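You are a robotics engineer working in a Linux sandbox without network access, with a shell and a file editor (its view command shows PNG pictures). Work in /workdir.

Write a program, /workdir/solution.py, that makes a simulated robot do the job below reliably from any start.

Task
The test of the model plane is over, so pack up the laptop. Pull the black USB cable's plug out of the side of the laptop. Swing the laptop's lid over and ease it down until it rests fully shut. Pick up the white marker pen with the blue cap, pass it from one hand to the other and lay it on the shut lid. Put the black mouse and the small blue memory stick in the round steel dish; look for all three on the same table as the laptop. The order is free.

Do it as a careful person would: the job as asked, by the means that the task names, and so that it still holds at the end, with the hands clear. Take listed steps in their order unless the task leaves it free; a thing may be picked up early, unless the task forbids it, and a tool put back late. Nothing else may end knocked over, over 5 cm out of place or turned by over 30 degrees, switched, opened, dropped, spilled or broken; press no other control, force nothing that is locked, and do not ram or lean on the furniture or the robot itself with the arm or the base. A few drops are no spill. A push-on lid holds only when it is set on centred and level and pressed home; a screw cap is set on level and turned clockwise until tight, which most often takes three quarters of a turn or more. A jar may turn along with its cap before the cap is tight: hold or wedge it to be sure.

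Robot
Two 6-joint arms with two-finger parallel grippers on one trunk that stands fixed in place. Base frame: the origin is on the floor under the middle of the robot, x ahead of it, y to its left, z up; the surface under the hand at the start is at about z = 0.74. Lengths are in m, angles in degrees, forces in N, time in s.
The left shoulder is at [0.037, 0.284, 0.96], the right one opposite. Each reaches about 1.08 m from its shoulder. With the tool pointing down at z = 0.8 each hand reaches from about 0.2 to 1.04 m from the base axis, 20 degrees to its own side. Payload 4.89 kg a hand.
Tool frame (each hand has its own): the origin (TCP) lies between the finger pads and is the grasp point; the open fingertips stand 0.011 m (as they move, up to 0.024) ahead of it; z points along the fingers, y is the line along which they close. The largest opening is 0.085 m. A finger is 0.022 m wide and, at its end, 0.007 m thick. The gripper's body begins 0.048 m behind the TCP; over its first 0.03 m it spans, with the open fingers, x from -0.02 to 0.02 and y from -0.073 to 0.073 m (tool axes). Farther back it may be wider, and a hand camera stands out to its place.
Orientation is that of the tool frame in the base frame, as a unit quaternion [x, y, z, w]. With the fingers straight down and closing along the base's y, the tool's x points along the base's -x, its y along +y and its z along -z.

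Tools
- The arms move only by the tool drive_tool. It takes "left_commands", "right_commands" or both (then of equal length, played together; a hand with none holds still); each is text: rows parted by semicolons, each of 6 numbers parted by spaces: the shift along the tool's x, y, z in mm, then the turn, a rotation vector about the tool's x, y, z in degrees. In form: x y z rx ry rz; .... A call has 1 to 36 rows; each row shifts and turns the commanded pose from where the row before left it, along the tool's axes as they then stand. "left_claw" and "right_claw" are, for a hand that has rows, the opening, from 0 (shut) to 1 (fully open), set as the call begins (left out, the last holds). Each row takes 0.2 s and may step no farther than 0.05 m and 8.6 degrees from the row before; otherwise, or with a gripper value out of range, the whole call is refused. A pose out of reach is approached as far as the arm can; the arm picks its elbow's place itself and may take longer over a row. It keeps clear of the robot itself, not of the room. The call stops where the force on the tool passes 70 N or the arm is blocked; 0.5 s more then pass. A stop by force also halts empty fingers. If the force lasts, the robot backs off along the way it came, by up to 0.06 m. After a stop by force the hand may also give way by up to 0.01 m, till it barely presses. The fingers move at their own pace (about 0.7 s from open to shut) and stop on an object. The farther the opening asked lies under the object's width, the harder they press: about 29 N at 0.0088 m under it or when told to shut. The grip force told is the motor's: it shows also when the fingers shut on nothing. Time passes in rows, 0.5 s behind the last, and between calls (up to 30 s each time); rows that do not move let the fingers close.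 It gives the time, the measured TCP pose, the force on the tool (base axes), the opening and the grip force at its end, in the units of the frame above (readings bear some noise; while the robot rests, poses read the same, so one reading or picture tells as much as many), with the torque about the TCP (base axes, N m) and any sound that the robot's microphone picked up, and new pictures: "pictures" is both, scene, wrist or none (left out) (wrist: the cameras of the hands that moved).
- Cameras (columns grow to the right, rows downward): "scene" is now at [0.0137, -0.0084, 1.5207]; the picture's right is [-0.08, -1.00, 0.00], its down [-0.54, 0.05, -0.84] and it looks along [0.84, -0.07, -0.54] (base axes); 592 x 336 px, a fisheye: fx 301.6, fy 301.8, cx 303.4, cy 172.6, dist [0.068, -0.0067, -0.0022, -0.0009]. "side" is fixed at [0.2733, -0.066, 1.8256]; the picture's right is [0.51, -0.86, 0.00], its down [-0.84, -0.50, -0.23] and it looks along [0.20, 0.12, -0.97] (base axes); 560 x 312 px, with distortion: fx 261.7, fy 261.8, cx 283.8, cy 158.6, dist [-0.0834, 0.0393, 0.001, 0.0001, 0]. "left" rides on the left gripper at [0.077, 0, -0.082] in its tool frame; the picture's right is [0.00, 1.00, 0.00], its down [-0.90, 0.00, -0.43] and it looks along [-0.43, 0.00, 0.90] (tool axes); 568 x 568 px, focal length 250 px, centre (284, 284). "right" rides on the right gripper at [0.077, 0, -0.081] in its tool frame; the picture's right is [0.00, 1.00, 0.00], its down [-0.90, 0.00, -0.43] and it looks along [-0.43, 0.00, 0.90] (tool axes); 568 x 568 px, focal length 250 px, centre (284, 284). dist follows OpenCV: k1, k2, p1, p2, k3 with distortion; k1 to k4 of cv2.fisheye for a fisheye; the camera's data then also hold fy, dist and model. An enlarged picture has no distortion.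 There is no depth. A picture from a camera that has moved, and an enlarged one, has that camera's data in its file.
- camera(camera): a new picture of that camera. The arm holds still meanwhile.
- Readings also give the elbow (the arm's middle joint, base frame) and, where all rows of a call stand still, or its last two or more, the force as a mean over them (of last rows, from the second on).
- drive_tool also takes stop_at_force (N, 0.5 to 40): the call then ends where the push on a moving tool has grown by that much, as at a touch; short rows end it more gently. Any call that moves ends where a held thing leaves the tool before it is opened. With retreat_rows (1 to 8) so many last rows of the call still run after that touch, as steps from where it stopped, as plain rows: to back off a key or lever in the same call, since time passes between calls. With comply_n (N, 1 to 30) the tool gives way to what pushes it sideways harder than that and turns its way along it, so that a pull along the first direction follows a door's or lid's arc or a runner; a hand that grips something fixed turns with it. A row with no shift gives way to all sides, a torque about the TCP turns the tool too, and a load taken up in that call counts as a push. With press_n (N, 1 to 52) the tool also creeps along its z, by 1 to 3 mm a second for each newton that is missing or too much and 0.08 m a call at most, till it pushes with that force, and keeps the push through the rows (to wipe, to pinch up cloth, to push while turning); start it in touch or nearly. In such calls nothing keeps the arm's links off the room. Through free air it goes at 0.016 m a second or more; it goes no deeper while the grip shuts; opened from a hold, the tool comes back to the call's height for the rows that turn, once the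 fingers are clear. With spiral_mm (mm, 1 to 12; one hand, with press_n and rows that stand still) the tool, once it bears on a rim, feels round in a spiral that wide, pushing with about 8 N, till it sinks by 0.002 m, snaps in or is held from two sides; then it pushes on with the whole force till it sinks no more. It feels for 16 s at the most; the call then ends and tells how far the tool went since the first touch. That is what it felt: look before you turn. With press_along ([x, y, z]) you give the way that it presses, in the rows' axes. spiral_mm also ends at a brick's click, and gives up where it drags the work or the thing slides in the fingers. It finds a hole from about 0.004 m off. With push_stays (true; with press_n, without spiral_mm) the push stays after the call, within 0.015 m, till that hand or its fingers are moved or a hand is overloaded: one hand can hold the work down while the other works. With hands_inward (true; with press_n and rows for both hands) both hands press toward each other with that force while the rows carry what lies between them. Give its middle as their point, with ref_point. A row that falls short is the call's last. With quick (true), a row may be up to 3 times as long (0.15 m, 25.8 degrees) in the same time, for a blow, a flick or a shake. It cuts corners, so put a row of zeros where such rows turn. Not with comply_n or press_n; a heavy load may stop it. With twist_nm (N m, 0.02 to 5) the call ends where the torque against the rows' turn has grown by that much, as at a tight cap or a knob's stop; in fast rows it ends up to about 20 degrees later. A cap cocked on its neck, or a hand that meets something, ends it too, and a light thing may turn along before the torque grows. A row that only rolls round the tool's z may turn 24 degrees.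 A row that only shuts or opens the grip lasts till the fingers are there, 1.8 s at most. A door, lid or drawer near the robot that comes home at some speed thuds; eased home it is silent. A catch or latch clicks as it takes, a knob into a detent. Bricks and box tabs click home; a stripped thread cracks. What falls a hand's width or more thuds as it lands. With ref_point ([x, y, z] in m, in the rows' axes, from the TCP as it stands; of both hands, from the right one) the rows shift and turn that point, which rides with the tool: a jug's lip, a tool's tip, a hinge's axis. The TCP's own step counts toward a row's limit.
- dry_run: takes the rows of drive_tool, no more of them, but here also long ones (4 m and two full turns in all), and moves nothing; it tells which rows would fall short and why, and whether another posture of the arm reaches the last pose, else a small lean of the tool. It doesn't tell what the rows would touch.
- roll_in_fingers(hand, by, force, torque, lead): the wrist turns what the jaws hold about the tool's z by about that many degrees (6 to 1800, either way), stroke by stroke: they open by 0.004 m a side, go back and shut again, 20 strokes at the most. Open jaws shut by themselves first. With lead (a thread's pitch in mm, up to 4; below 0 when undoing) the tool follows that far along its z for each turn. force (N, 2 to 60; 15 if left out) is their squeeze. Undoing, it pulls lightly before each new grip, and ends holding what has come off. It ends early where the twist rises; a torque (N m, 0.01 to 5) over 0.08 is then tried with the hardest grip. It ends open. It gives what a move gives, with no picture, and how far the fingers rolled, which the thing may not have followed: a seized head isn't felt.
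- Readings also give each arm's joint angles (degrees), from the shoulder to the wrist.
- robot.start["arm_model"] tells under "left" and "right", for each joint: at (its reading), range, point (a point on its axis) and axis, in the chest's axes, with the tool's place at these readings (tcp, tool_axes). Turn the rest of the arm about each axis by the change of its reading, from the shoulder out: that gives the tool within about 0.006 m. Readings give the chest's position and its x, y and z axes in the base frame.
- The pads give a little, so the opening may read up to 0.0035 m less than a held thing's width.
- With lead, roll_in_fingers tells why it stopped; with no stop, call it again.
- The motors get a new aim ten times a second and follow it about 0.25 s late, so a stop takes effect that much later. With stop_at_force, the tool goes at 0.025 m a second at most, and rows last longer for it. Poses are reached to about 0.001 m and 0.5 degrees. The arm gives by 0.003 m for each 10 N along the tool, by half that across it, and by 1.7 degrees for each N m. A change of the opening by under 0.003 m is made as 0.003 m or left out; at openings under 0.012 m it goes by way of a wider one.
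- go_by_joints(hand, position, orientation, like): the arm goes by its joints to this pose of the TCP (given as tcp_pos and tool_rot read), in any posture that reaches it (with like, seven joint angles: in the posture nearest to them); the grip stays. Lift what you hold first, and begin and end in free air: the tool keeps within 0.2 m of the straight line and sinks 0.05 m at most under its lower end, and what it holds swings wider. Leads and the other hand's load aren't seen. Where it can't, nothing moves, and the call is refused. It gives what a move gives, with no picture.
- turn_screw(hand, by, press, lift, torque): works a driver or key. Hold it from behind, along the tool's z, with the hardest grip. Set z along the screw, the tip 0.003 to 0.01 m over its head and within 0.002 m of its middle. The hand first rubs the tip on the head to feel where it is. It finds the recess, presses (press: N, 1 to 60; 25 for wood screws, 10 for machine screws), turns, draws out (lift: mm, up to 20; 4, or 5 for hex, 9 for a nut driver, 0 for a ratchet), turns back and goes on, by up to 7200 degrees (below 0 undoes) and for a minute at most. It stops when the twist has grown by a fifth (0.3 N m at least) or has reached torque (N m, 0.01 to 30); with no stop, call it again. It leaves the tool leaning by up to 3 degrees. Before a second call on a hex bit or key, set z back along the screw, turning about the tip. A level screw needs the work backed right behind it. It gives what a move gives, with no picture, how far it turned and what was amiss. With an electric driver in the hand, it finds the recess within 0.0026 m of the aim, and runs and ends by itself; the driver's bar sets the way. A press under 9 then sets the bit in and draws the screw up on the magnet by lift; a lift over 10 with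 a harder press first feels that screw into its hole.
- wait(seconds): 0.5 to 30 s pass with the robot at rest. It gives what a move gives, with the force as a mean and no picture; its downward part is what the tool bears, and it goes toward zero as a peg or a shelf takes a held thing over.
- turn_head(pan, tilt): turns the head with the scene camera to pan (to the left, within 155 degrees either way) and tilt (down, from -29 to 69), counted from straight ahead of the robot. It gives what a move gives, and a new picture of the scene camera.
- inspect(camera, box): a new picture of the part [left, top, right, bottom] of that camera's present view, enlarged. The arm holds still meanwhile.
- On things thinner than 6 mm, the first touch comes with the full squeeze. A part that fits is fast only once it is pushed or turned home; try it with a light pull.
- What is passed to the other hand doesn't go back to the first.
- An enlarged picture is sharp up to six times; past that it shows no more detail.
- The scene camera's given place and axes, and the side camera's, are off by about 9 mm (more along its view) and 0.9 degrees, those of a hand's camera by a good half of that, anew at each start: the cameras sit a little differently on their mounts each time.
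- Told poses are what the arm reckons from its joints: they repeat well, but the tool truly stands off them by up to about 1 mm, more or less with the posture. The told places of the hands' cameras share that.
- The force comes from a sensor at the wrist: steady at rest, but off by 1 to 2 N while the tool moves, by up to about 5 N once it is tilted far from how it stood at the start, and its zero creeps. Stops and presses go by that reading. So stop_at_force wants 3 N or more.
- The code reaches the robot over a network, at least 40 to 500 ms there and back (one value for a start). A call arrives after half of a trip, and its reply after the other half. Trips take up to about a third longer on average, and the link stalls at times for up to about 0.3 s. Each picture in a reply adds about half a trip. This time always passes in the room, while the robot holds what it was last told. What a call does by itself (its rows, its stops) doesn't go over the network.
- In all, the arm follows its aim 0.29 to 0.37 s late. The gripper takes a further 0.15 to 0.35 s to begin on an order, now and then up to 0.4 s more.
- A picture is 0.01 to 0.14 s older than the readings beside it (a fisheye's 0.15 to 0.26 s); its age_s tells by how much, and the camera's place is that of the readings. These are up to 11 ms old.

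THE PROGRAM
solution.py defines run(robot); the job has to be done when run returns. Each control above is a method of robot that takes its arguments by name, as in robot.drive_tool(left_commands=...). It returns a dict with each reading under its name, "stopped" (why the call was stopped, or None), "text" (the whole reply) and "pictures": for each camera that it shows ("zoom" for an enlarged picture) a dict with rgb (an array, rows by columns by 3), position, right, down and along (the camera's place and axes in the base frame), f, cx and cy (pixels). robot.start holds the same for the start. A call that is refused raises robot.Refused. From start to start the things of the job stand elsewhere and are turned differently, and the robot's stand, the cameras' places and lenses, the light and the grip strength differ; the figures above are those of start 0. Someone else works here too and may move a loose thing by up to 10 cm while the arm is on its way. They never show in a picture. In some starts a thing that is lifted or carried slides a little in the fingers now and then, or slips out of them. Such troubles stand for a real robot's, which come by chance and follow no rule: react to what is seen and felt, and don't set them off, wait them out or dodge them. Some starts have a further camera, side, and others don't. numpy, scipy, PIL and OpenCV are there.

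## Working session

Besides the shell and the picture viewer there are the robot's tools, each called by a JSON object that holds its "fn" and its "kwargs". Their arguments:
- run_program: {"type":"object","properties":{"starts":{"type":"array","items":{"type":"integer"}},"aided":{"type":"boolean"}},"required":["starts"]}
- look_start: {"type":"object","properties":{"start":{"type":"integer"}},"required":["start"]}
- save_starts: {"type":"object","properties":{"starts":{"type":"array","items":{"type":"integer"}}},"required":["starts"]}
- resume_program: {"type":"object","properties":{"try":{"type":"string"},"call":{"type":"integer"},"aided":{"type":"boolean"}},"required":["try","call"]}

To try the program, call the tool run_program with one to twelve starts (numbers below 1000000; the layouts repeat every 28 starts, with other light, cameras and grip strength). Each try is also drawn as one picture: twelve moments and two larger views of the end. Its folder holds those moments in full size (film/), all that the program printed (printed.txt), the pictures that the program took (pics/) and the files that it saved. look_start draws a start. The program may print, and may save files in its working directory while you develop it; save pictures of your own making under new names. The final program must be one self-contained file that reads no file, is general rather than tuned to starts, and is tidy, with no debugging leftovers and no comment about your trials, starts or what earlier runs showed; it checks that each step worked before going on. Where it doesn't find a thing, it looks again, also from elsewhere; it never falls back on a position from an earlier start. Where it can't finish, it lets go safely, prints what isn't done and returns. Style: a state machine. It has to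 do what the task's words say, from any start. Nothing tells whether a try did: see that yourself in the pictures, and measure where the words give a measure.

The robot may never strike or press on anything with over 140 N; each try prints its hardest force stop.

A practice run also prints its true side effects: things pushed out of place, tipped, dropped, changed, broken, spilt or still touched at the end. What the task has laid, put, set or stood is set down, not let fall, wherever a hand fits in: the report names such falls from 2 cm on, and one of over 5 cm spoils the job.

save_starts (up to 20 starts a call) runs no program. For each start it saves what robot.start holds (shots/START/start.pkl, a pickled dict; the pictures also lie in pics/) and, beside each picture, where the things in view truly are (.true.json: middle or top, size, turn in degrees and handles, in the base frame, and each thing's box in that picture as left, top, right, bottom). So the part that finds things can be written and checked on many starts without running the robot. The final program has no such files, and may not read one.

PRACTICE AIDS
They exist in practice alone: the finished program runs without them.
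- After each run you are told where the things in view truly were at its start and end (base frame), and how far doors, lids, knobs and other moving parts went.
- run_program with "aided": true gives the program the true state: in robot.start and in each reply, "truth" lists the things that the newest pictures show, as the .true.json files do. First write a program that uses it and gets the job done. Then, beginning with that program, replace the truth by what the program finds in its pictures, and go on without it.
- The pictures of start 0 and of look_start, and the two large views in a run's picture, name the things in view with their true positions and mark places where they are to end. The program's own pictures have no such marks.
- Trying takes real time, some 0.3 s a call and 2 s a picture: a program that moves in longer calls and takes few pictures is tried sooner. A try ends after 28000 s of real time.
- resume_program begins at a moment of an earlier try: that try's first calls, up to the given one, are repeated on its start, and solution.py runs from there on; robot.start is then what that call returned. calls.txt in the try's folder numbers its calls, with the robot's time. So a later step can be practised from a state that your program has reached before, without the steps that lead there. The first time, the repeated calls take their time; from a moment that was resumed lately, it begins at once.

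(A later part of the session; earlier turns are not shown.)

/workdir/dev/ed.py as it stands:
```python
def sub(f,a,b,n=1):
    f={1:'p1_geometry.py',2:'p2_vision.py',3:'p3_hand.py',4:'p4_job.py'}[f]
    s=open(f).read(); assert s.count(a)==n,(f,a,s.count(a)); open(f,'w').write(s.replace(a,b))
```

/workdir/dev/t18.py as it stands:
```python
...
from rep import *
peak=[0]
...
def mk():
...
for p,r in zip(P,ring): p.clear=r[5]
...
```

```bash
cd /workdir/dev && cat p2_vision.py; cat build.py devtail.py n.sh
```

```text
# ---------------------------------------------------------------- pictures

def white_balance(rgb):
    """The gains for red, green and blue that give the table, the warmest large area in view, the colour of wood."""
    pixels = np.log(cv2.blur(rgb, (5, 5))[::3, ::3].reshape(-1, 3) + 5.0)
    tints = (pixels - pixels[:, :1])[(pixels[:, 1] > np.log(70)) & (pixels[:, 0] < np.log(255))]
    tints = tints[np.abs(tints[:, 1] - tints[:, 2] / 3) < 0.14]
    gains = np.exp(WOOD_TINT - np.median(tints[tints[:, 2] < np.percentile(tints[:, 2], 10) + 0.15], axis=0))
    return (gains / gains.min()).astype(np.float32)


class Picture:
    """A hand camera's picture, with its colours sorted and the robot's own parts masked."""

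    def __init__(self, data, gains, mount, in_the_way):
        self.rgb, self.focal = data["rgb"], data["f"]
        self.centre = np.array([data["cx"], data["cy"]]) - 0.5
        self.told = Pose(data["position"], np.column_stack([data["right"], data["down"], data["along"]]))
        self.remount(np.zeros(6) if mount is None else mount)
        self.clear = self.mask(in_the_way, 18 if mount is None else 5)
        self.colours = self.sort_colours(gains)

    def remount(self, mount):
        """Correct the told place by a shift and a rotation vector in the camera's axes."""
        self.pose = self.told @ Pose(mount[:3], rotation(mount[3:]))

    def project(self, points):
        local = (points - self.pose.pos) @ self.pose.rot
        return self.focal * local[..., :2] / np.maximum(local[..., 2:], 1e-3) + self.centre

    def rays(self, pixels):
        rays = np.column_stack([(pixels - self.centre) / self.focal, np.ones(len(pixels))]) @ self.pose.rot.T
        return rays / np.linalg.norm(rays, axis=1, keepdims=True)

    def mask(self, balls, margin):
        clear = np.full(self.rgb.shape[:2], 255, np.uint8)
        clear[int(0.82 * len(clear)):] = 0
        offsets = balls[:, :3] - self.pose.pos
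        for pixel, offset, radius in zip(self.project(balls[:, :3]), offsets, balls[:, 3]):
            depth = offset @ self.pose.rot[:, 2]
            if depth > 2 * radius:
                size = self.focal * radius * np.linalg.norm(offset) / depth ** 2 + margin
                cv2.circle(clear, tuple(int(v) for v in pixel), int(size), 0, -1)
        return clear

    def sort_colours(self, gains):
        """For each kind of surface, how much each pixel looks like it; the table sets the scale of brightness."""
        smooth = cv2.GaussianBlur(np.float32(self.rgb), (0, 0), 0.6)
        red, green, blue = cv2.split(np.minimum((smooth + 5) * gains, 260))
        warm = np.maximum(np.log(blue / red) / WOOD_TINT[2], np.log(blue / green) / (WOOD_TINT[2] - WOOD_TINT[1]))
        woody = ramp(warm, 0.35, 0.75) * ramp(np.abs(np.log(green / red) - WOOD_TINT[1]), 0.33, 0.2)
        table = (self.clear > 0) & (woody > 0.9) & (green > 70)
        table_light = np.median(green[table]) if table.mean() > 0.02 else 185
        light = green / table_light
        dark = ramp(light, 0.42, 0.26)
        greenish = (green - red) / np.maximum(blue - red, 1)
        bluish = (ramp(np.log(blue / red), 0.15, 0.4) * ramp(np.abs(greenish - 0.28), 0.3, 0.18)
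                  * ramp(blue / table_light, 0.25, 0.4))
        spread = np.log(np.maximum.reduce([red, green, blue]) / np.minimum.reduce([red, green, blue]))
        grey = ramp(spread, 0.5, 0.3) * ramp(warm, 0.75, 0.35) * (1 - dark)
        wood = woody * (1 - dark)
        kinds = {"dark": dark, "wood": wood, "blue": bluish, "grey": grey, "white": grey * ramp(light, 0.5, 0.8),
                 "ground": np.minimum(wood + grey, 1)}
        return {name: np.dstack([np.uint8(amount * self.clear), self.clear]) for name, amount in kinds.items()}

    def sample(self, kind, points):
        """For each row of points: how many of them show this kind of surface, and how many are in view."""
        pixels = np.float32(self.project(points))
        amount, seen = cv2.remap(self.colours[kind.split()[-1]], pixels, None, cv2.INTER_LINEAR).sum(1).T / 255
        return seen - amount if kind.startswith("not ") else amount, seen


def corner_features(picture):
    grey = cv2.cvtColor(picture.rgb, cv2.COLOR_RGB2GRAY)
    enlarged = cv2.resize(grey, None, fx=1.5, fy=1.5, interpolation=cv2.INTER_CUBIC)
    sift = cv2.SIFT_create(2500, contrastThreshold=0.02, enable_precise_upscale=True)
    corners, looks = sift.detectAndCompute(enlarged, cv2.resize(picture.clear, None, fx=1.5, fy=1.5))
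    if len(corners) < 2:
        raise Setback("a picture shows nothing")
    return (np.array([corner.pt for corner in corners]) + 0.5) / 1.5 - 0.5, np.sqrt(looks / looks.sum(1, keepdims=True))


def cross_rays(first, first_pixels, second, second_pixels):
    """For matched pixels: the height at which their rays pass each other, and their miss in pixels."""
    a, b = first.rays(first_pixels), second.rays(second_pixels)
    normal, base = np.cross(a, b), second.pose.pos - first.pose.pos
    square = np.maximum((normal ** 2).sum(1), 1e-9)
    along_a, along_b = [(np.cross(base, other) * normal).sum(1) / square for other in (b, a)]
    miss = normal @ base / np.sqrt(square) / np.hypot(along_a, along_b) * first.focal
    return first.pose.pos[2] + along_a * a[:, 2], miss


def calibrate(pictures):
    """How the camera truly sits on its mount: the correction that makes the rays to matched features meet."""
    matches = []
    for (first, (pixels_a, looks_a)), (second, (pixels_b, looks_b)) in itertools.combinations(
            [(picture, corner_features(picture)) for picture in pictures], 2):
        unlike = np.sqrt(np.maximum(2 - 2 * looks_a @ looks_b.T, 0))
        partner, (best, next_best) = unlike.argmin(1), np.partition(unlike, 1, axis=1)[:, :2].T
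        sure = (best < 0.8 * next_best) & (unlike.argmin(0)[partner] == np.arange(len(partner)))
        a, b = pixels_a[sure], pixels_b[partner[sure]]
        height, miss = cross_rays(first, a, second, b)
        fair = (np.abs(miss) < 14) & (height > TABLE - 0.06) & (height < FREE_HEIGHT)
        matches.append((first, a[fair], second, b[fair]))

    def misses(mount):
        for picture in pictures:
            picture.remount(mount)
        return np.concatenate([cross_rays(*match)[1] for match in matches] + [mount[:3] * 60, mount[3:] * 30])

    mount = np.zeros(6)
    for tolerance in (2.0, 0.4):
        mount = least_squares(misses, mount, loss="cauchy", f_scale=tolerance, x_scale=0.005).x
    if (np.abs(misses(mount)) < 1).sum() < 150:
        raise Setback("too few features to calibrate the camera")
    return mount


# ---------------------------------------------------------------- finding things by their looks

class Sighting(Pose):
    """Where a shape was seen: on its support under its middle, turned by yaw."""

    def __init__(self, pos, yaw, score):
        super().__init__(pos, turn(UP, yaw))
        self.yaw, self.score = yaw, score


def region(inside, step, height, reach=0.2):
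    """Grid points at a height, for which inside(x, y) holds."""
    line = (np.arange(-round(reach / step), round(reach / step)) + 0.5) * step
    x, y = np.meshgrid(line, line)
    keep = inside(x, y)
    return np.column_stack([x[keep], y[keep], np.full(keep.sum(), height)])


def box(back, front, half_width):
    """How far (x, y) lies outside a rectangle."""
    return lambda x, y: np.maximum(np.maximum(back - x, x - front), np.abs(y) - half_width)


def band(outside, low, high, step, height):
    return region(lambda x, y: (outside(x, y) > low) & (outside(x, y) <= high), step, height)


class Shape:
    """A thing's looks, as parts: each a kind of surface, a weight, and points that show it."""

    def __init__(self, parts, grid, yaws, least):
        self.parts, self.grid, self.yaws, self.least = parts, grid, np.array(yaws, float), least
        self.radius = max(np.hypot(*points[:, :2].T).max() for _, _, points in parts)
        shuffle = np.random.default_rng(0).permutation
        self.sketch = [(kind, weight, shuffle(points)[:40]) for kind, weight, points in parts]

    @staticmethod
    def spread(points, places, frame):
        """The points for each of the places (x, y, z, yaw), which are given in the frame."""
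        cos, sin = (f(np.radians(places[:, 3:])) for f in (np.cos, np.sin))
        x, y, z = points.T
        return frame.apply(np.stack([cos * x - sin * y + places[:, :1], sin * x + cos * y + places[:, 1:2],
                                     z + places[:, 2:3]], -1))

    def scores(self, parts, pictures, places, frame):
        """How well all parts agree with the pictures; the worst pictures are left out, as it may be hidden there."""
        logs = np.zeros((len(pictures), len(places)))
        for kind, weight, points in parts:
            world = self.spread(points, places, frame)
            for row, picture in zip(logs, pictures):
                amount, seen = picture.sample(kind, world)
                row += weight * np.log(amount / np.maximum(seen, 0.35 * len(points)) + 0.05)
        each = np.exp(logs / sum(weight for _, weight, _ in parts)) - 0.05
        return np.sort(each, axis=0)[len(pictures) * 2 // 5:].mean(0)

    def seeds(self, pictures, around, reach, levels, yaws, frame):
        """The places to try; if there are very many, only those at which the first part's middle looks right."""
        kind, _, points = self.parts[0]
        anchor = points.mean(0)
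        spots = np.vstack([region(lambda x, y: np.hypot(x, y) < reach, self.grid, level + anchor[2], reach)
                           for level in levels]) + [around[0], around[1], 0]
        if len(spots) * len(yaws) * len(pictures) > 40000:
            votes = sum(picture.sample(kind, frame.apply(spots)[:, None])[0] for picture in pictures)
            spots = spots[votes > 0.3 * len(pictures)]
        return np.vstack([np.column_stack([spots - turn(UP, yaw) @ anchor, np.full(len(spots), yaw)]) for yaw in yaws])

    def refine(self, pictures, place, frame=BASE):
        """The best place near this one. More than two pictures also tell the height of the support."""
        steps = np.array([self.grid / 2, self.grid / 2, 0.003 * (len(pictures) > 2),
                          np.degrees(self.grid / 2 / self.radius) * (len(self.yaws) > 1)])
        moves = np.unique(np.array(list(itertools.product((-1, 0, 1), repeat=4))) * steps, axis=0)
        for _ in range(30):
            scores = self.scores(self.parts, pictures, place + moves, frame)
            move = moves[scores.argmax()]
            place = place + move
            if not move.any():
                moves = moves / 2
                if moves[:, 0].max() < 0.0002:
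                    break
        return Sighting(place[:3], place[3], scores.max())

    def find_all(self, pictures, around, reach, levels=(TABLE,), yaws=None, frame=BASE, leniency=0.0):
        """The sightings within reach of a point, the best first."""
        least = self.least - leniency
        places = self.seeds(pictures, around, reach, levels, self.yaws if yaws is None else yaws, frame)
        if not len(places):
            return []
        rough = np.concatenate([self.scores(self.sketch, pictures, lot, frame)
                                for lot in np.array_split(places, len(places) // 5000 + 1)])
        sightings = []
        while len(sightings) < 5 and rough.max() > 0.7 * least:
            place = places[rough.argmax()]
            sightings.append(self.refine(pictures, place, frame))
            alike = np.cos(np.radians(places[:, 3] - place[3])) > 0
            rough[alike & (apart(places.T, place) < 0.8 * self.radius)] = 0
        return sorted((seen for seen in sightings if seen.score > least), key=lambda seen: -seen.score)

    def find(self, *where, **how):
        return next(iter(self.find_all(*where, **how)), None)


def stick_shape():
    body, z = box(-0.029, 0.016, 0.009), 0.005
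    return Shape([("blue", 2, band(body, -1, 0, 0.0015, z)),
                  ("not blue", 2, band(body, 0, 0.007, 0.0015, z)),
                  ("not wood", 0.5, band(box(0.017, 0.028, 0.005), -1, 0, 0.0015, z))], 0.005, range(0, 360, 15), 0.66)


def mouse_shape():
    """x points to the buttons, toward which it narrows."""
    def outline(x, y):
        return (np.abs(x / 0.047) ** 2.5 + np.abs(y / (0.0285 - 0.05 * x)) ** 2.5) ** 0.4

    return Shape([("dark", 1, band(outline, 0, 1, 0.003, 0.009)),
                  ("dark", 1, band(outline, 0.75, 1, 0.002, 0.009)),
                  ("ground", 2, band(outline, 1, 1.25, 0.002, 0.009))], 0.008, range(0, 360, 15), 0.8)


def marker_shape():
    cap, barrel, end, z = box(0.019, 0.0675, 0.009), box(-0.06, 0.019, 0.008), box(-0.0675, -0.06, 0.008), 0.009

    def beside(x, y):
        return (np.abs(y) > 0.009) & (np.abs(y) < 0.016) & (barrel(x, 0) < 0)

    def rounded(points):
        over_barrel = np.abs(points[:, 0]) < 0.0675
        return points + UP * (over_barrel * np.sqrt(np.maximum(0.008 ** 2 - points[:, 1] ** 2, 0)))[:, None]

    return Shape([("blue", 1, rounded(band(cap, -1, 0, 0.002, z))),
                  ("blue", 0.4, rounded(band(end, -1, 0, 0.0015, z))),
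                  ("white", 1, rounded(band(barrel, -1, 0, 0.002, z))),
                  ("not blue", 1, rounded(band(lambda x, y: np.minimum(cap(x, y), end(x, y)), 0, 0.007, 0.002, z))),
                  ("not white", 0.3, region(beside, 0.002, z))], 0.005, range(0, 360, 5), 0.58)


def plug_shape():
    """The origin is the middle of its body; x points to the socket."""
    half, z = PLUG_LENGTH / 2, 0.009

    def beside(x, y):
        return (box(-half - 0.006, half - 0.002, 0.016)(x, y) < 0) & (np.abs(y) > np.where(x > -half, 0.008, 0.006))

    return Shape([("dark", 2, band(box(-half, half, 0.008), -1, 0, 0.001, z)),
                  ("dark", 0.5, band(box(-half - 0.01, -half, 0.003), -1, 0, 0.001, z)),
                  ("not dark", 2, region(beside, 0.001, z))], 0.003, range(0, 360, 10), 0.7)


def dish_shape():
    z = DISH_RIM - TABLE
    return Shape([("not wood", 0.5, band(np.hypot, 0, 0.06, 0.008, z)),
                  ("not wood", 1, band(np.hypot, 0.064, 0.075, 0.003, z)),
                  ("grey", 0.5, band(np.hypot, 0.056, 0.074, 0.005, z)),
                  ("wood", 1.5, band(np.hypot, 0.075, 0.086, 0.003, z))], 0.008, [0], 0.78)


def laptop_shape(lid_angle):
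    """The laptop with its lid shut (0), or open far enough to show its screen; x points to the hinge."""
    depth, width = LAPTOP_HALF
    outline = box(-depth, depth, width)
    z = 0.015 if lid_angle else LID_TOP - TABLE
    rim, surround = band(outline, -0.012, 0, 0.004, z), band(outline, 0, 0.012, 0.004, z)
    if not lid_angle:
        return Shape([("grey", 1, band(outline, -1, 0, 0.015, z)), ("grey", 1.5, rim),
                      ("not grey", 1.2, surround[surround[:, 0] > -depth]),
                      ("not grey", 0.3, surround[surround[:, 0] < -depth])], 0.014, range(-40, 41, 5), 0.8)
    screen = box(-LID_LENGTH / 2, LID_LENGTH / 2, width)
    lid = Pose(HINGE, turn([0, 1, 0], lid_angle)) @ Pose([-LID_LENGTH / 2, 0, 0])
    around_screen = band(screen, 0, 0.015, 0.005, 0)
    return Shape([("grey", 1, band(box(-depth, -0.02, width), -1, 0, 0.012, z)), ("grey", 1, rim),
                  ("not grey", 1, surround[surround[:, 0] < depth - 0.02]),
                  ("dark", 0.7, lid.apply(band(screen, -1, 0, 0.015, 0))),
                  ("dark", 0.7, lid.apply(band(screen, -0.015, 0, 0.005, 0))),
                  ("not dark", 1, lid.apply(around_screen))], 0.014, range(-40, 41, 5), 0.6)


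DISH, SHUT_LAPTOP = dish_shape(), laptop_shape(0)
OPEN_LAPTOPS = {angle: laptop_shape(angle) for angle in (110, 95, 125)}


# ---------------------------------------------------------------- what stands in the way

class HeightMap:
    """The heights of the edges around a point, from pictures taken all round it. All under an edge counts as solid."""

    CELL, CELLS = 0.002, 240
    LEVELS = np.arange(TABLE - 0.009, TABLE + 0.18, 0.003)
    WITNESSES = 4           # pictures that must show an edge
    LEAST_CLUSTER = 60      # edge pixels; fewer are a chance match

    def __init__(self, pictures, middle):
        self.corner = np.array(middle[:2]) - self.CELL * self.CELLS / 2
        images = [np.dstack([16 * np.sqrt(cv2.GaussianBlur(picture.rgb.astype(np.float32), (0, 0), 0.7)),
                             picture.clear / np.float32(255)]) for picture in pictures]
        agreement = np.array([self.agreement(pictures, images, level) for level in self.LEVELS])
        edges = [self.edge_cells(picture, image, agreement) for picture, image in zip(pictures, images)]
        votes = np.zeros(agreement.shape, np.uint8)
        for cells in edges:
            marked = np.zeros_like(votes)
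            marked[tuple(cells)] = 1
            votes += ndimage.maximum_filter(marked, 3)
        cells = np.hstack(edges)
        cluster = ndimage.label(votes >= self.WITNESSES, np.ones((3, 3, 3)))[0][tuple(cells)]
        level, row, column = cells[:, (cluster > 0) & (np.bincount(cluster)[cluster] >= self.LEAST_CLUSTER)]
        self.heights = np.full((self.CELLS, self.CELLS), TABLE)
        np.maximum.at(self.heights, (row, column), self.LEVELS[level])

    def agreement(self, pictures, images, level):
        """How alike the pictures' gradients are when all are laid onto the plane at this level."""
        total = own = count = 0
        for picture, image in zip(pictures, images):
            lens = np.array([[picture.focal, 0, picture.centre[0]], [0, picture.focal, picture.centre[1]], [0, 0, 1]])
            plane = np.column_stack([[0, self.CELL, 0], [self.CELL, 0, 0], [*self.corner, level] - picture.pose.pos])
            flat = cv2.warpPerspective(image, lens @ picture.pose.rot.T @ plane, (self.CELLS, self.CELLS),
                                       flags=cv2.INTER_LINEAR | cv2.WARP_INVERSE_MAP)
            seen = cv2.erode((flat[..., 3] > 0.99).astype(np.float32), np.ones((5, 5)))
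            slope = np.dstack([cv2.Sobel(flat[..., :3], -1, *order, scale=1 / 8) for order in ((1, 0), (0, 1))])
            energy = np.einsum("ijk,ijk->ij", slope, slope)
            gain = seen / np.sqrt(cv2.GaussianBlur(energy, (0, 0), 2) + 25)
            total, own, count = total + slope * gain[..., None], own + energy * gain ** 2, count + seen
        shared = cv2.GaussianBlur(np.einsum("ijk,ijk->ij", total, total) - own, (0, 0), 1.2)
        return shared / np.maximum(count * (count - 1), 16) * (count >= self.WITNESSES)

    def edge_cells(self, picture, image, agreement):
        """For each edge pixel, the cell (level, row, column) on its ray where the pictures agree best."""
        edges = cv2.Canny(np.uint8(image[..., :3].clip(0, 255)), 22, 45, L2gradient=True) & picture.clear
        rays = picture.rays(np.argwhere(edges)[:, ::-1])
        rays = rays[rays[:, 2] < -0.45]
        run = (self.LEVELS - picture.pose.pos[2]) / rays[:, 2:]
        rows, columns = [(picture.pose.pos[k] + rays[:, k:k + 1] * run - self.corner[k]) / self.CELL for k in (0, 1)]
        track = np.array([np.broadcast_to(np.arange(len(self.LEVELS)), run.shape), rows, columns])
        along = ndimage.map_coordinates(agreement, track, order=1)
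        level, best = along.argmax(1), along.max(1)
        wholly_inside = (track[1:].min((0, 2)) > 0) & (track[1:].max((0, 2)) < self.CELLS - 1)
        good = (best > np.where(wholly_inside, 0.2, 0.45)) & (level < len(self.LEVELS) - 3)
        return np.rint(track[:, np.flatnonzero(good), level[good]]).astype(int)

    def obstacles(self, spared, size):
        """What else, besides the spared thing of this size, stands up from that thing's support."""
        spots = np.dstack([*np.indices(self.heights.shape) * self.CELL + self.corner[:, None, None], self.heights])
        extent = [size[0] / 2 + 0.006, size[1] / 2 + 0.006, size[2] + 0.015]
        within = (np.abs(spared.inverse().apply(spots)) < extent).all(-1)
        standing = ~within & (self.heights > spared.pos[2] + 0.004)
        tops = spots[standing]
        return Terrain(np.vstack([tops[tops[:, 2] - drop > TABLE] - drop * UP for drop in np.arange(0, 0.18, 0.003)]))


class Terrain:
    """Obstacles made of points."""

    def __init__(self, points):
        self.tree = KDTree(points)

    def room(self, balls):
        """How far the balls stay from the nearest obstacle; beyond 2 cm, it may count as infinite."""
        distances, _ = self.tree.query(balls[:, :3], distance_upper_bound=balls[:, 3].max() + 0.02)
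        return np.min(distances - balls[:, 3])


class Body:
    """An obstacle made of balls."""

    def __init__(self, balls):
        self.balls = balls

    def room(self, balls):
        return np.min(cdist(balls[:, :3], self.balls[:, :3]) - balls[:, 3:] - self.balls[:, 3])


def crowding(obstacles, parts, margin):
    """By how much the parts, taken together, come nearer to an obstacle than the margin."""
    return sum(max(margin - obstacle.room(balls), 0) for obstacle in obstacles for balls in parts)
import sys
parts=[open('/workdir/dev/'+f).read().strip('\n') for f in('p1_geometry.py','p2_vision.py','p3_hand.py','p4_job.py')]
src='\n\n\n'.join(parts)+'\n'
open('/workdir/dev/sol.py','w').write(src)
if 'dev' in sys.argv: src+=open('/workdir/dev/devtail.py').read()
if len(sys.argv)>1: open('/workdir/solution.py','w').write(src)


# ---- dev only
import pickle, time, traceback
class Spy:
    def __init__(s, robot): s.r=robot; s.start=robot.start; s.Refused=robot.Refused; s.log=[('start',{},robot.start)]; s.notes=[]
    def __getattr__(s, name):
        def call(**k):
            rep=getattr(s.r,name)(**k); keep=dict(rep)
            keep['pictures']={c:{**p,'rgb':cv2.imencode('.png',p['rgb'])[1]} for c,p in (rep.get('pictures') or {}).items()}
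            s.log.append((name,k,keep))
            heard=[l for l in rep['text'].split('\n') if 'heard' in l]
            if heard: s.notes.append('   %d %s'%(len(s.log)-1,heard))
            if name=='drive_tool':
                h='left' if 'left_commands' in k else 'right'
                s.notes.append('   %d %s t%.0f p%s F%s w%.4f %s %s'%(len(s.log)-1,h[0],rep['t'],rep[h+'_tcp_pos'],rep[h+'_ft_force'],rep[h+'_gripper_width'],'G' if 'stop_at_force' in k else '',(rep['stopped'] or '')[:160]))
            return rep
        return call
def run(robot):
    spy=Spy(robot); job=Job(spy); line=[]
    def wrap(name):
        f=getattr(job,name)
        def g():
            spy.notes.append('%s call %d'%(name,len(spy.log)-1))
            try: return f()
            except Setback as e: spy.notes.append('  SETBACK %s'%e); raise
            finally:
                if name in('search','survey') and job.seen: spy.notes.append('  seen %s %s %.0f s%.2f'%(job.chore.name,np.round(job.seen.pos,4),job.seen.yaw,job.seen.score))
                if name=='grasp' and job.hand.load: spy.notes.append('  grip %s'%(job.hand.load.grip[1:],))
                if name in('verify','stow','scout_dish'): spy.notes.append('  laptop %s %.1f s%.2f dish %s'%(np.round(job.laptop.pos,4),job.laptop.yaw,job.laptop.score,job.dish and np.round(job.dish.pos,4)))
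        setattr(job,name,g)
    for st in State:
        if st is not State.DONE: wrap(st.name.lower())
    try: job.run()
    finally:
        pickle.dump(spy.log,open('log.pkl','wb')); open('notes.txt','w').write('\n'.join(spy.notes)+'\n')
#!/bin/bash
# notes of a run, brief
grep -v "^   [0-9]* [lr] .*w0.08[45][0-9]  $" /workdir/runs/$1*/notes.txt | grep -v "^choose\|laptop \[" | sed 's/stopped in row \([0-9]*\) ([a-z]* hand): the force on the tool changed.*/touch/' | cut -c1-190
```

```bash
cd /workdir/dev && python3 - <<'E'
from ed import sub
sub(4, "yaws, frame, leniency=0.1)", "yaws, frame)")
E
python3 build.py dev && awk 'length>120' sol.py | wc -l && cat t18.py | head -30; ls /workdir/runs | tail -15; free -m
```

```text
0
import resource,threading,time
from rep import *
peak=[0]
def watch():
    while 1: peak[0]=max(peak[0],rss()); time.sleep(0.003)
threading.Thread(target=watch,daemon=True).start()
def meter(name,f):
    b=rss(); peak[0]=b; t=time.process_time(); r=f(); print('%-12s before %.0f peak %.0f after %.0f cpu %.1f'%(name,b,peak[0],rss(),time.process_time()-t)); return r
ring,m=pickle.load(open('/tmp/rings_110.pkl','rb'))[0]
def mk():
    return [Picture(dict(rgb=rgb,f=f,cx=c[0]+.5,cy=c[1]+.5,position=pos,right=rot[:,0],down=rot[:,1],along=rot[:,2]),white_balance(ring[0][0]),None,np.array([[0,0,9,0.01]])) for rgb,f,c,pos,rot,clear in ring]
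P=meter('pictures',mk)
for p,r in zip(P,ring): p.clear=r[5]
print(meter('calibrate',lambda:calibrate(P)).round(4))
s=meter('stick',lambda:STICK.shape.find(P,m,0.12,(TABLE,LID_TOP))); print(s.pos,s.score)
meter('marker',lambda:MARKER.shape.find(P,m,0.15,(TABLE,LID_TOP)))
h=meter('map',lambda:HeightMap(P,m))
t=meter('obst',lambda:h.obstacles(s,STICK.size))
meter('laptop',lambda:SHUT_LAPTOP.find(P[4:5],m,0.25))
010_start130
010_start132
010_start136
011_start142
011_start144
011_start145
011_start146
011_start147
011_start149
011_start151
011_start152
011_start153
011_start154
011_start155
011_start158
               total        used        free      shared  buff/cache   available
Mem:            3984         335        2842          13        1032        3649
Swap:              0           0           0
```

```bash
cd /workdir/dev && python3 t18.py; python3 -c "
for l in (2,5,6,9,15,16,17,19,21,22,23,27): print(l, [s for s in range(160,260) if s%28==l])"; df -h /workdir | tail -1
```

```text
pictures     before 105 peak 182 after 182 cpu 0.3
calibrate    before 182 peak 329 after 212 cpu 5.0
[-0.0001  0.0001  0.      0.0003  0.      0.0004]
stick        before 212 peak 212 after 212 cpu 0.8
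[ 0.44878125 -0.2905      0.738875  ] 0.8902646253029713
marker       before 212 peak 212 after 212 cpu 1.4
map          before 212 peak 325 after 243 cpu 3.4
obst         before 243 peak 244 after 244 cpu 0.0
laptop       before 244 peak 244 after 244 cpu 0.5
2 [170, 198, 226, 254]
5 [173, 201, 229, 257]
6 [174, 202, 230, 258]
9 [177, 205, 233]
15 [183, 211, 239]
16 [184, 212, 240]
17 [185, 213, 241]
19 [187, 215, 243]
21 [161, 189, 217, 245]
22 [162, 190, 218, 246]
23 [163, 191, 219, 247]
27 [167, 195, 223, 251]
/dev/vda        252G  5.5G   76G   7% /
```

{"fn": "run_program", "kwargs": {"starts": [170,173,174,177,183,184]}}

```text
start 170: the program ran to its end; ended at 446 s after 203 calls; force stops 0; side effects: none; picture: runs/012_start170/film.png
truly, at the start (base frame, m): large data plug middle [0.563, -0.117, 0.748], turned 0.0 degrees; laptop lid middle [0.637, 0.053, 0.859], turned to 108.0 degrees (shut 0.0, open 130.0); marker pen middle [0.47, 0.25, 0.749], turned -180.0 degrees; laptop middle [0.495, 0.053, 0.747], turned 90.0 degrees; wireless mouse middle [0.436, -0.241, 0.758], turned 69.0 degrees; dish top [0.925, -0.108, 0.754], turned 177.0 degrees; usb stick middle [0.4, -0.34, 0.744], turned 90.0 degrees; steel parts dish middle [0.925, -0.108, 0.761], turned 177.0 degrees; right mouse button middle [0.454, -0.222, 0.764], slid to -0.0 (shut 0.0, open 0.001); left mouse button middle [0.435, -0.215, 0.764], slid to -0.0 (shut 0.0, open 0.001); alt key middle [0.485, 0.127, 0.756], slid to -0.0 (shut 0.0, open 0.001); menu key middle [0.485, 0.146, 0.756], slid to -0.0 (shut 0.0, open 0.001); soldering station plug middle [0.422, 0.35, 0.818], turned 90.0 degrees; letter x key middle [0.506, 0.125, 0.756], slid to -0.0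 (shut 0.0, open 0.001); fn key middle [0.485, 0.165, 0.756], slid to -0.0 (shut 0.0, open 0.001); letter c key middle [0.506, 0.106, 0.756], slid to -0.0 (shut 0.0, open 0.001)
truly, at the end (base frame, m): large data plug middle [0.564, -0.145, 0.746], turned -5.0 degrees; laptop lid middle [0.495, 0.054, 0.76], turned to -0.0 degrees (shut 0.0, open 130.0); marker pen middle [0.493, 0.055, 0.77], turned -178.0 degrees; laptop middle [0.495, 0.054, 0.747], turned 90.0 degrees; wireless mouse middle [0.91, -0.098, 0.772], turned -147.0 degrees; dish top [0.925, -0.109, 0.754], turned 177.0 degrees; usb stick middle [0.941, -0.145, 0.758], turned 35.0 degrees; steel parts dish middle [0.925, -0.109, 0.761], turned 177.0 degrees; hot glue gun plug middle [0.422, 0.6, 0.818], turned 90.0 degrees; left aileron middle [0.507, -0.465, 0.768], turned to -0.0 degrees (shut 0.0, open 30.0); hot glue gun cord middle [0.494, 0.584, 0.748]; soldering station plug middle [0.422, 0.35, 0.818], turned 90.0 degrees; short flat screwdriver middle [0.412, -0.491, 0.747], turned 98.0 degrees; short cross-head screwdriver middle [0.422, -0.485, 0.747], turned 98.0 degrees; wide flat screwdriver middle [0.444, -0.474, 0.748], turned 98.0 degrees; narrow flat screwdriver middle [0.432, -0.476, 0.748], turned 98.0 degrees
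truly, parts that move: laptop lid turns from 0 (shut) to 130 (open) degrees: 108 at the start, -0 to 108 on the way, -0 at the end; right mouse button slides from 0 (shut) to 1 (open) mm: -0 at the start, -0 to -0 on the way, -0 at the end; left mouse button slides from 0 (shut) to 1 (open) mm: -0 at the start, -0 to -0 on the way, -0 at the end; alt key slides from 0 (shut) to 1 (open) mm: -0 at the start, -0 to -0 on the way, -0 at the end; menu key slides from 0 (shut) to 1 (open) mm: -0 at the start, -0 to -0 on the way, -0 at the end; letter x key slides from 0 (shut) to 1 (open) mm: -0 at the start, -0 to -0 on the way, -0 at the end; fn key slides from 0 (shut) to 1 (open) mm: -0 at the start, -0 to -0 on the way, -0 at the end; letter c key slides from 0 (shut) to 1 (open) mm: -0 at the start, -0 to -0 on the way, -0 at the end
The laptop is packed up.

start 173: the program ran to its end; ended at 469 s after 230 calls; force stops 0; side effects: none; picture: runs/012_start173/film.png
truly, at the start (base frame, m): large data plug middle [0.535, -0.094, 0.748], turned -2.0 degrees; laptop lid middle [0.615, 0.074, 0.859], turned to 108.1 degrees (shut 0.0, open 130.0); marker pen middle [0.47, 0.3, 0.749], turned -180.0 degrees; laptop middle [0.473, 0.079, 0.747], turned 88.0 degrees; wireless mouse middle [0.436, -0.191, 0.758], turned 69.0 degrees; dish top [0.91, -0.065, 0.754], turned 90.0 degrees; usb stick middle [0.4, -0.29, 0.744], turned 90.0 degrees; steel parts dish middle [0.91, -0.065, 0.761], turned 90.0 degrees; right mouse button middle [0.454, -0.172, 0.764], slid to -0.0 (shut 0.0, open 0.001); left mouse button middle [0.435, -0.165, 0.764], slid to -0.0 (shut 0.0, open 0.001); mouse wheel middle [0.446, -0.166, 0.761], turned to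 -0.0 degrees (shut 0.0, open 360.0); servo power cable middle [0.521, -0.172, 0.747]; small data plug middle [0.612, -0.229, 0.754], turned -159.0 degrees; usb data cable middle [0.535, -0.181, 0.745]; left aileron middle [0.507, -0.415, 0.768], turned to -0.0 degrees (shut 0.0, open 30.0); cross servo horn middle [0.57, -0.208, 0.742], turned 112.0 degrees
truly, at the end (base frame, m): large data plug middle [0.534, -0.115, 0.745], turned -2.0 degrees; laptop lid middle [0.473, 0.079, 0.76], turned to -0.0 degrees (shut 0.0, open 130.0); marker pen middle [0.482, 0.073, 0.77], turned 179.0 degrees; laptop middle [0.473, 0.079, 0.747], turned 88.0 degrees; wireless mouse middle [0.892, -0.057, 0.772], turned -142.0 degrees; dish top [0.91, -0.065, 0.754], turned 90.0 degrees; usb stick middle [0.926, -0.102, 0.758], turned -142.0 degrees; steel parts dish middle [0.91, -0.065, 0.761], turned 90.0 degrees; soldering station plug middle [0.422, 0.4, 0.818], turned 90.0 degrees; hot glue gun cord middle [0.494, 0.634, 0.748]; soldering iron middle [0.615, 0.52, 0.785], turned -180.0 degrees; left aileron middle [0.507, -0.415, 0.768], turned to -0.0 degrees (shut 0.0, open 30.0); rudder middle [0.715, -0.541, 0.834], turned to 0.0 degrees (shut 0.0, open 30.0); short flat screwdriver middle [0.412, -0.441, 0.747], turned 98.0 degrees; short cross-head screwdriver middle [0.422, -0.435, 0.747], turned 98.0 degrees; narrow flat screwdriver middle [0.432, -0.426, 0.748], turned 98.0 degrees
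truly, parts that move: laptop lid turns from 0 (shut) to 130 (open) degrees: 108.1 at the start, -0 to 108.1 on the way, -0 at the end; right mouse button slides from 0 (shut) to 1 (open) mm: -0 at the start, -0 to -0 on the way, -0 at the end; left mouse button slides from 0 (shut) to 1 (open) mm: -0 at the start, -0 to -0 on the way, -0 at the end; mouse wheel turns from 0 (shut) to 360 (open) degrees: -0 at the start, -0 to -0 on the way, -0 at the end; left aileron turns from 0 (shut) to 30 (open) degrees: -0 at the start, -0 to -0 on the way, -0 at the end; rudder turns from 0 (shut) to 30 (open) degrees: 0 at the start, 0 to 0 on the way, 0 at the end; left elevator turns from 0 (shut) to 30 (open) degrees: -0 at the start, -0 to -0 on the way, -0 at the end; multimeter dial turns from -60 (shut) to 60 (open) degrees: -60 at the start, -60 to -60 on the way, -60 at the end
GRASP: the marker no longer lies where it was
The laptop is packed up.

start 174: the program ran to its end; ended at 507 s after 233 calls; force stops 0; side effects: none; picture: runs/012_start174/film.png
truly, at the start (base frame, m): large data plug middle [0.563, -0.067, 0.748], turned 0.0 degrees; laptop lid middle [0.637, 0.103, 0.859], turned to 108.0 degrees (shut 0.0, open 130.0); marker pen middle [0.468, 0.288, 0.749], turned -178.0 degrees; laptop middle [0.495, 0.103, 0.747], turned 90.0 degrees; wireless mouse middle [0.436, -0.191, 0.758], turned 69.0 degrees; dish top [0.935, -0.044, 0.754], turned 6.0 degrees; usb stick middle [0.4, -0.29, 0.744], turned 90.0 degrees; steel parts dish middle [0.935, -0.044, 0.761], turned 6.0 degrees; small data plug middle [0.612, -0.229, 0.754], turned -159.0 degrees; letter a key middle [0.525, 0.203, 0.756], slid to -0.0 (shut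 0.0, open 0.001); letter z key middle [0.506, 0.194, 0.756], slid to -0.0 (shut 0.0, open 0.001); caps key middle [0.525, 0.23, 0.756], slid to -0.0 (shut 0.0, open 0.001); shift key middle [0.506, 0.225, 0.756], slid to -0.0 (shut 0.0, open 0.001); letter q key middle [0.544, 0.209, 0.756], slid to -0.0 (shut 0.0, open 0.001); letter s key middle [0.525, 0.184, 0.756], slid to -0.0 (shut 0.0, open 0.001); letter w key middle [0.544, 0.19, 0.756], slid to -0.0 (shut 0.0, open 0.001)
truly, at the end (base frame, m): large data plug middle [0.563, -0.095, 0.746], turned -5.0 degrees; laptop lid middle [0.495, 0.104, 0.76], turned to -0.0 degrees (shut 0.0, open 130.0); marker pen middle [0.501, 0.1, 0.772], turned -1.0 degrees; laptop middle [0.495, 0.104, 0.747], turned 90.0 degrees; wireless mouse middle [0.92, -0.034, 0.772], turned -140.0 degrees; dish top [0.935, -0.044, 0.754], turned 6.0 degrees; usb stick middle [0.954, -0.078, 0.758], turned -141.0 degrees; steel parts dish middle [0.935, -0.044, 0.761], turned 6.0 degrees; soldering station plug middle [0.422, 0.4, 0.818], turned 90.0 degrees; hot glue gun cord middle [0.494, 0.634, 0.748]; soldering iron middle [0.615, 0.52, 0.785], turned -180.0 degrees; rudder middle [0.715, -0.541, 0.834], turned to 0.0 degrees (shut 0.0, open 30.0); left aileron middle [0.507, -0.415, 0.768], turned to -0.0 degrees (shut 0.0, open 30.0); short flat screwdriver middle [0.412, -0.441, 0.747], turned 98.0 degrees; short cross-head screwdriver middle [0.422, -0.435, 0.747], turned 98.0 degrees; narrow flat screwdriver middle [0.432, -0.426, 0.748], turned 98.0 degrees
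truly, parts that move: laptop lid turns from 0 (shut) to 130 (open) degrees: 108 at the start, -0 to 108 on the way, -0 at the end; letter a key slides from 0 (shut) to 1 (open) mm: -0 at the start, -0 to -0 on the way, -0 at the end; letter z key slides from 0 (shut) to 1 (open) mm: -0 at the start, -0 to -0 on the way, -0 at the end; caps key slides from 0 (shut) to 1 (open) mm: -0 at the start, -0 to -0 on the way, -0 at the end; shift key slides from 0 (shut) to 1 (open) mm: -0 at the start, -0 to -0 on the way, -0 at the end; letter q key slides from 0 (shut) to 1 (open) mm: -0 at the start, -0 to -0 on the way, -0 at the end; letter s key slides from 0 (shut) to 1 (open) mm: -0 at the start, -0 to -0 on the way, -0 at the end; letter w key slides from 0 (shut) to 1 (open) mm: -0 at the start, -0 to -0 on the way, -0 at the end
GRASP: the fingers did not get hold of the marker
The laptop is packed up.

start 177: the program ran to its end; ended at 630 s after 340 calls; force stops 0; side effects: marker was dragged, not carried; picture: runs/012_start177/film.png
truly, at the start (base frame, m): large data plug middle [0.613, -0.067, 0.748], turned 0.0 degrees; laptop lid middle [0.687, 0.103, 0.859], turned to 108.0 degrees (shut 0.0, open 130.0); marker pen middle [0.533, 0.31, 0.749], turned 178.0 degrees; laptop middle [0.545, 0.103, 0.747], turned 90.0 degrees; wireless mouse middle [0.486, -0.191, 0.758], turned 69.0 degrees; dish top [1.022, -0.052, 0.754], turned -87.0 degrees; usb stick middle [0.45, -0.29, 0.744], turned 90.0 degrees; steel parts dish middle [1.022, -0.052, 0.761], turned -87.0 degrees; right mouse button middle [0.504, -0.172, 0.764], slid to -0.0 (shut 0.0, open 0.001); mouse wheel middle [0.496, -0.166, 0.761], turned to -0.0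 degrees (shut 0.0, open 360.0); left mouse button middle [0.485, -0.165, 0.764], slid to -0.0 (shut 0.0, open 0.001); servo power cable middle [0.571, -0.172, 0.746]; small data plug middle [0.662, -0.229, 0.754], turned -159.0 degrees; usb data cable middle [0.595, -0.166, 0.746]; cross servo horn middle [0.62, -0.208, 0.742], turned 112.0 degrees; white jumper wire middle [0.597, -0.15, 0.741]
truly, at the end (base frame, m): large data plug middle [0.615, -0.095, 0.746], turned -5.0 degrees; laptop lid middle [0.545, 0.103, 0.76], turned to -0.0 degrees (shut 0.0, open 130.0); marker pen middle [0.477, 0.297, 0.749], turned 180.0 degrees; laptop middle [0.545, 0.103, 0.747], turned 90.0 degrees; wireless mouse middle [1.01, -0.042, 0.772], turned 35.0 degrees; dish top [1.022, -0.052, 0.754], turned -86.0 degrees; usb stick middle [1.042, -0.081, 0.758], turned 37.0 degrees; steel parts dish middle [1.022, -0.052, 0.761], turned -86.0 degrees; hot glue gun plug middle [0.472, 0.65, 0.818], turned 90.0 degrees; soldering station plug middle [0.472, 0.4, 0.818], turned 90.0 degrees; hot glue gun cord middle [0.544, 0.634, 0.748]; short flat screwdriver middle [0.462, -0.441, 0.747], turned 98.0 degrees; long cross-head screwdriver middle [0.449, -0.433, 0.748], turned 98.0 degrees; short cross-head screwdriver middle [0.472, -0.435, 0.747], turned 98.0 degrees; narrow flat screwdriver middle [0.482, -0.426, 0.748], turned 98.0 degrees; wide flat screwdriver middle [0.494, -0.424, 0.748], turned 98.0 degrees
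truly, parts that move: laptop lid turns from 0 (shut) to 130 (open) degrees: 108 at the start, -0 to 108 on the way, -0 at the end; right mouse button slides from 0 (shut) to 1 (open) mm: -0 at the start, -0 to -0 on the way, -0 at the end; mouse wheel turns from 0 (shut) to 360 (open) degrees: -0 at the start, -0 to -0 on the way, -0 at the end; left mouse button slides from 0 (shut) to 1 (open) mm: -0 at the start, -0 to -0 on the way, -0 at the end; left aileron turns from 0 (shut) to 30 (open) degrees: -0 at the start, -0 to -0 on the way, -0 at the end; screwdriver case lid turns from 0 (shut) to 180 (open) degrees: 180 at the start, 180 to 180 on the way, 180 at the end; seven key slides from 0 (shut) to 1 (open) mm: -0 at the start, -0 to -0 on the way, -0 at the end; eight key slides from 0 (shut) to 1 (open) mm: -0 at the start, -0 to -0 on the way, -0 at the end
GRASP: the fingers did not get hold of the marker
GRASP: the marker no longer lies where it was
GRASP: the marker no longer lies where it was
GRASP: the marker no longer lies where it was
GRASP: the marker no longer lies where it was
GRASP: the marker no longer lies where it was
GRASP: the marker no longer lies where it was
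Not done: pass the marker and lay it on the lid.

start 183: the program ran to its end; ended at 434 s after 203 calls; force stops 0; side effects: none; picture: runs/012_start183/film.png
truly, at the start (base frame, m): large data plug middle [0.613, -0.067, 0.748], turned 0.0 degrees; laptop lid middle [0.687, 0.103, 0.859], turned to 108.0 degrees (shut 0.0, open 130.0); marker pen middle [0.52, 0.3, 0.749], turned -180.0 degrees; laptop middle [0.545, 0.103, 0.747], turned 90.0 degrees; wireless mouse middle [0.486, -0.191, 0.758], turned 69.0 degrees; dish top [1.002, -0.063, 0.754], turned 174.0 degrees; usb stick middle [0.45, -0.29, 0.744], turned 90.0 degrees; steel parts dish middle [1.002, -0.063, 0.761], turned 174.0 degrees; soldering station plug middle [0.472, 0.4, 0.818], turned 90.0 degrees; right mouse button middle [0.504, -0.172, 0.764], slid to -0.0 (shut 0.0, open 0.001); left mouse button middle [0.485, -0.165, 0.764], slid to -0.0 (shut 0.0, open 0.001); mouse wheel middle [0.496, -0.166, 0.761], turned to -0.0 degrees (shut 0.0, open 360.0); servo power cable middle [0.571, -0.172, 0.746]; soldering station middle [0.635, 0.4, 0.786], turned 90.0 degrees; usb data cable middle [0.595, -0.166, 0.746]; white jumper wire middle [0.597, -0.15, 0.741]
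truly, at the end (base frame, m): large data plug middle [0.613, -0.096, 0.746], turned -5.0 degrees; laptop lid middle [0.545, 0.104, 0.76], turned to -0.0 degrees (shut 0.0, open 130.0); marker pen middle [0.545, 0.103, 0.77], turned -178.0 degrees; laptop middle [0.545, 0.104, 0.747], turned 90.0 degrees; wireless mouse middle [0.986, -0.053, 0.772], turned 37.0 degrees; dish top [1.002, -0.063, 0.754], turned 174.0 degrees; usb stick middle [1.019, -0.096, 0.758], turned 37.0 degrees; steel parts dish middle [1.002, -0.063, 0.761], turned 174.0 degrees; hot glue gun plug middle [0.472, 0.65, 0.818], turned 90.0 degrees; soldering station plug middle [0.472, 0.4, 0.818], turned 90.0 degrees; hot glue gun cord middle [0.544, 0.634, 0.748]; short flat screwdriver middle [0.462, -0.441, 0.747], turned 98.0 degrees; long cross-head screwdriver middle [0.449, -0.433, 0.748], turned 98.0 degrees; short cross-head screwdriver middle [0.472, -0.435, 0.747], turned 98.0 degrees; narrow flat screwdriver middle [0.482, -0.426, 0.748], turned 98.0 degrees; wide flat screwdriver middle [0.494, -0.424, 0.748], turned 98.0 degrees
truly, parts that move: laptop lid turns from 0 (shut) to 130 (open) degrees: 108 at the start, -0 to 108 on the way, -0 at the end; right mouse button slides from 0 (shut) to 1 (open) mm: -0 at the start, -0 to -0 on the way, -0 at the end; left mouse button slides from 0 (shut) to 1 (open) mm: -0 at the start, -0 to -0 on the way, -0 at the end; mouse wheel turns from 0 (shut) to 360 (open) degrees: -0 at the start, -0 to -0 on the way, -0 at the end; caps key slides from 0 (shut) to 1 (open) mm: -0 at the start, -0 to -0 on the way, -0 at the end; left aileron turns from 0 (shut) to 30 (open) degrees: -0 at the start, -0 to -0 on the way, -0 at the end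; screwdriver case lid turns from 0 (shut) to 180 (open) degrees: 180 at the start, 180 to 180 on the way, 180 at the end; seven key slides from 0 (shut) to 1 (open) mm: -0 at the start, -0 to -0 on the way, -0 at the end
The laptop is packed up.

start 184: the program ran to its end; ended at 413 s after 204 calls; force stops 0; side effects: none; picture: runs/012_start184/film.png
truly, at the start (base frame, m): large data plug middle [0.513, -0.067, 0.748], turned 0.0 degrees; laptop lid middle [0.587, 0.103, 0.859], turned to 108.0 degrees (shut 0.0, open 130.0); marker pen middle [0.374, 0.302, 0.749], turned 176.0 degrees; laptop middle [0.445, 0.103, 0.747], turned 90.0 degrees; wireless mouse middle [0.386, -0.191, 0.758], turned 69.0 degrees; dish top [0.86, -0.065, 0.754], turned 90.0 degrees; usb stick middle [0.35, -0.29, 0.744], turned 90.0 degrees; steel parts dish middle [0.86, -0.065, 0.761], turned 90.0 degrees; soldering station plug middle [0.372, 0.4, 0.818], turned 90.0 degrees; soldering station middle [0.535, 0.4, 0.786], turned 90.0 degrees; esc key middle [0.513, 0.237, 0.756], slid to -0.0 (shut 0.0, open 0.001); tab key middle [0.494, 0.233, 0.756], slid to -0.0 (shut 0.0, open 0.001); one key middle [0.513, 0.218, 0.756], slid to -0.0 (shut 0.0, open 0.001); caps key middle [0.475, 0.23, 0.756], slid to -0.0 (shut 0.0, open 0.001); letter q key middle [0.494, 0.209, 0.756], slid to -0.0 (shut 0.0, open 0.001); two key middle [0.513, 0.2, 0.756], slid to -0.0 (shut 0.0, open 0.001)
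truly, at the end (base frame, m): large data plug middle [0.515, -0.095, 0.746], turned -6.0 degrees; laptop lid middle [0.445, 0.103, 0.76], turned to -0.0 degrees (shut 0.0, open 130.0); marker pen middle [0.441, 0.103, 0.77], turned -180.0 degrees; laptop middle [0.445, 0.103, 0.747], turned 90.0 degrees; wireless mouse middle [0.847, -0.056, 0.772], turned -140.0 degrees; dish top [0.86, -0.065, 0.754], turned 90.0 degrees; usb stick middle [0.878, -0.098, 0.758], turned -140.0 degrees; steel parts dish middle [0.86, -0.065, 0.761], turned 90.0 degrees; soldering station plug middle [0.372, 0.4, 0.818], turned 90.0 degrees; rudder middle [0.665, -0.541, 0.834], turned to 0.0 degrees (shut 0.0, open 30.0); soldering iron middle [0.565, 0.52, 0.785], turned -180.0 degrees; hot glue gun cord middle [0.444, 0.634, 0.748]; left elevator middle [0.583, -0.571, 0.76], turned to -0.0 degrees (shut 0.0, open 30.0); soldering iron stand middle [0.54, 0.52, 0.77], turned 90.0 degrees; left aileron middle [0.457, -0.415, 0.768], turned to -0.0 degrees (shut 0.0, open 30.0); soldering station middle [0.535, 0.4, 0.786], turned 90.0 degrees
truly, parts that move: laptop lid turns from 0 (shut) to 130 (open) degrees: 108 at the start, -0 to 108 on the way, -0 at the end; esc key slides from 0 (shut) to 1 (open) mm: -0 at the start, -0 to -0 on the way, -0 at the end; tab key slides from 0 (shut) to 1 (open) mm: -0 at the start, -0 to -0 on the way, -0 at the end; one key slides from 0 (shut) to 1 (open) mm: -0 at the start, -0 to -0 on the way, -0 at the end; caps key slides from 0 (shut) to 1 (open) mm: -0 at the start, -0 to -0 on the way, -0 at the end; letter q key slides from 0 (shut) to 1 (open) mm: -0 at the start, -0 to -0 on the way, -0 at the end; two key slides from 0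 (shut) to 1 (open) mm: -0 at the start, -0 to -0 on the way, -0 at the end; rudder turns from 0 (shut) to 30 (open) degrees: 0 at the start, 0 to 0 on the way, 0 at the end
The laptop is packed up.
```

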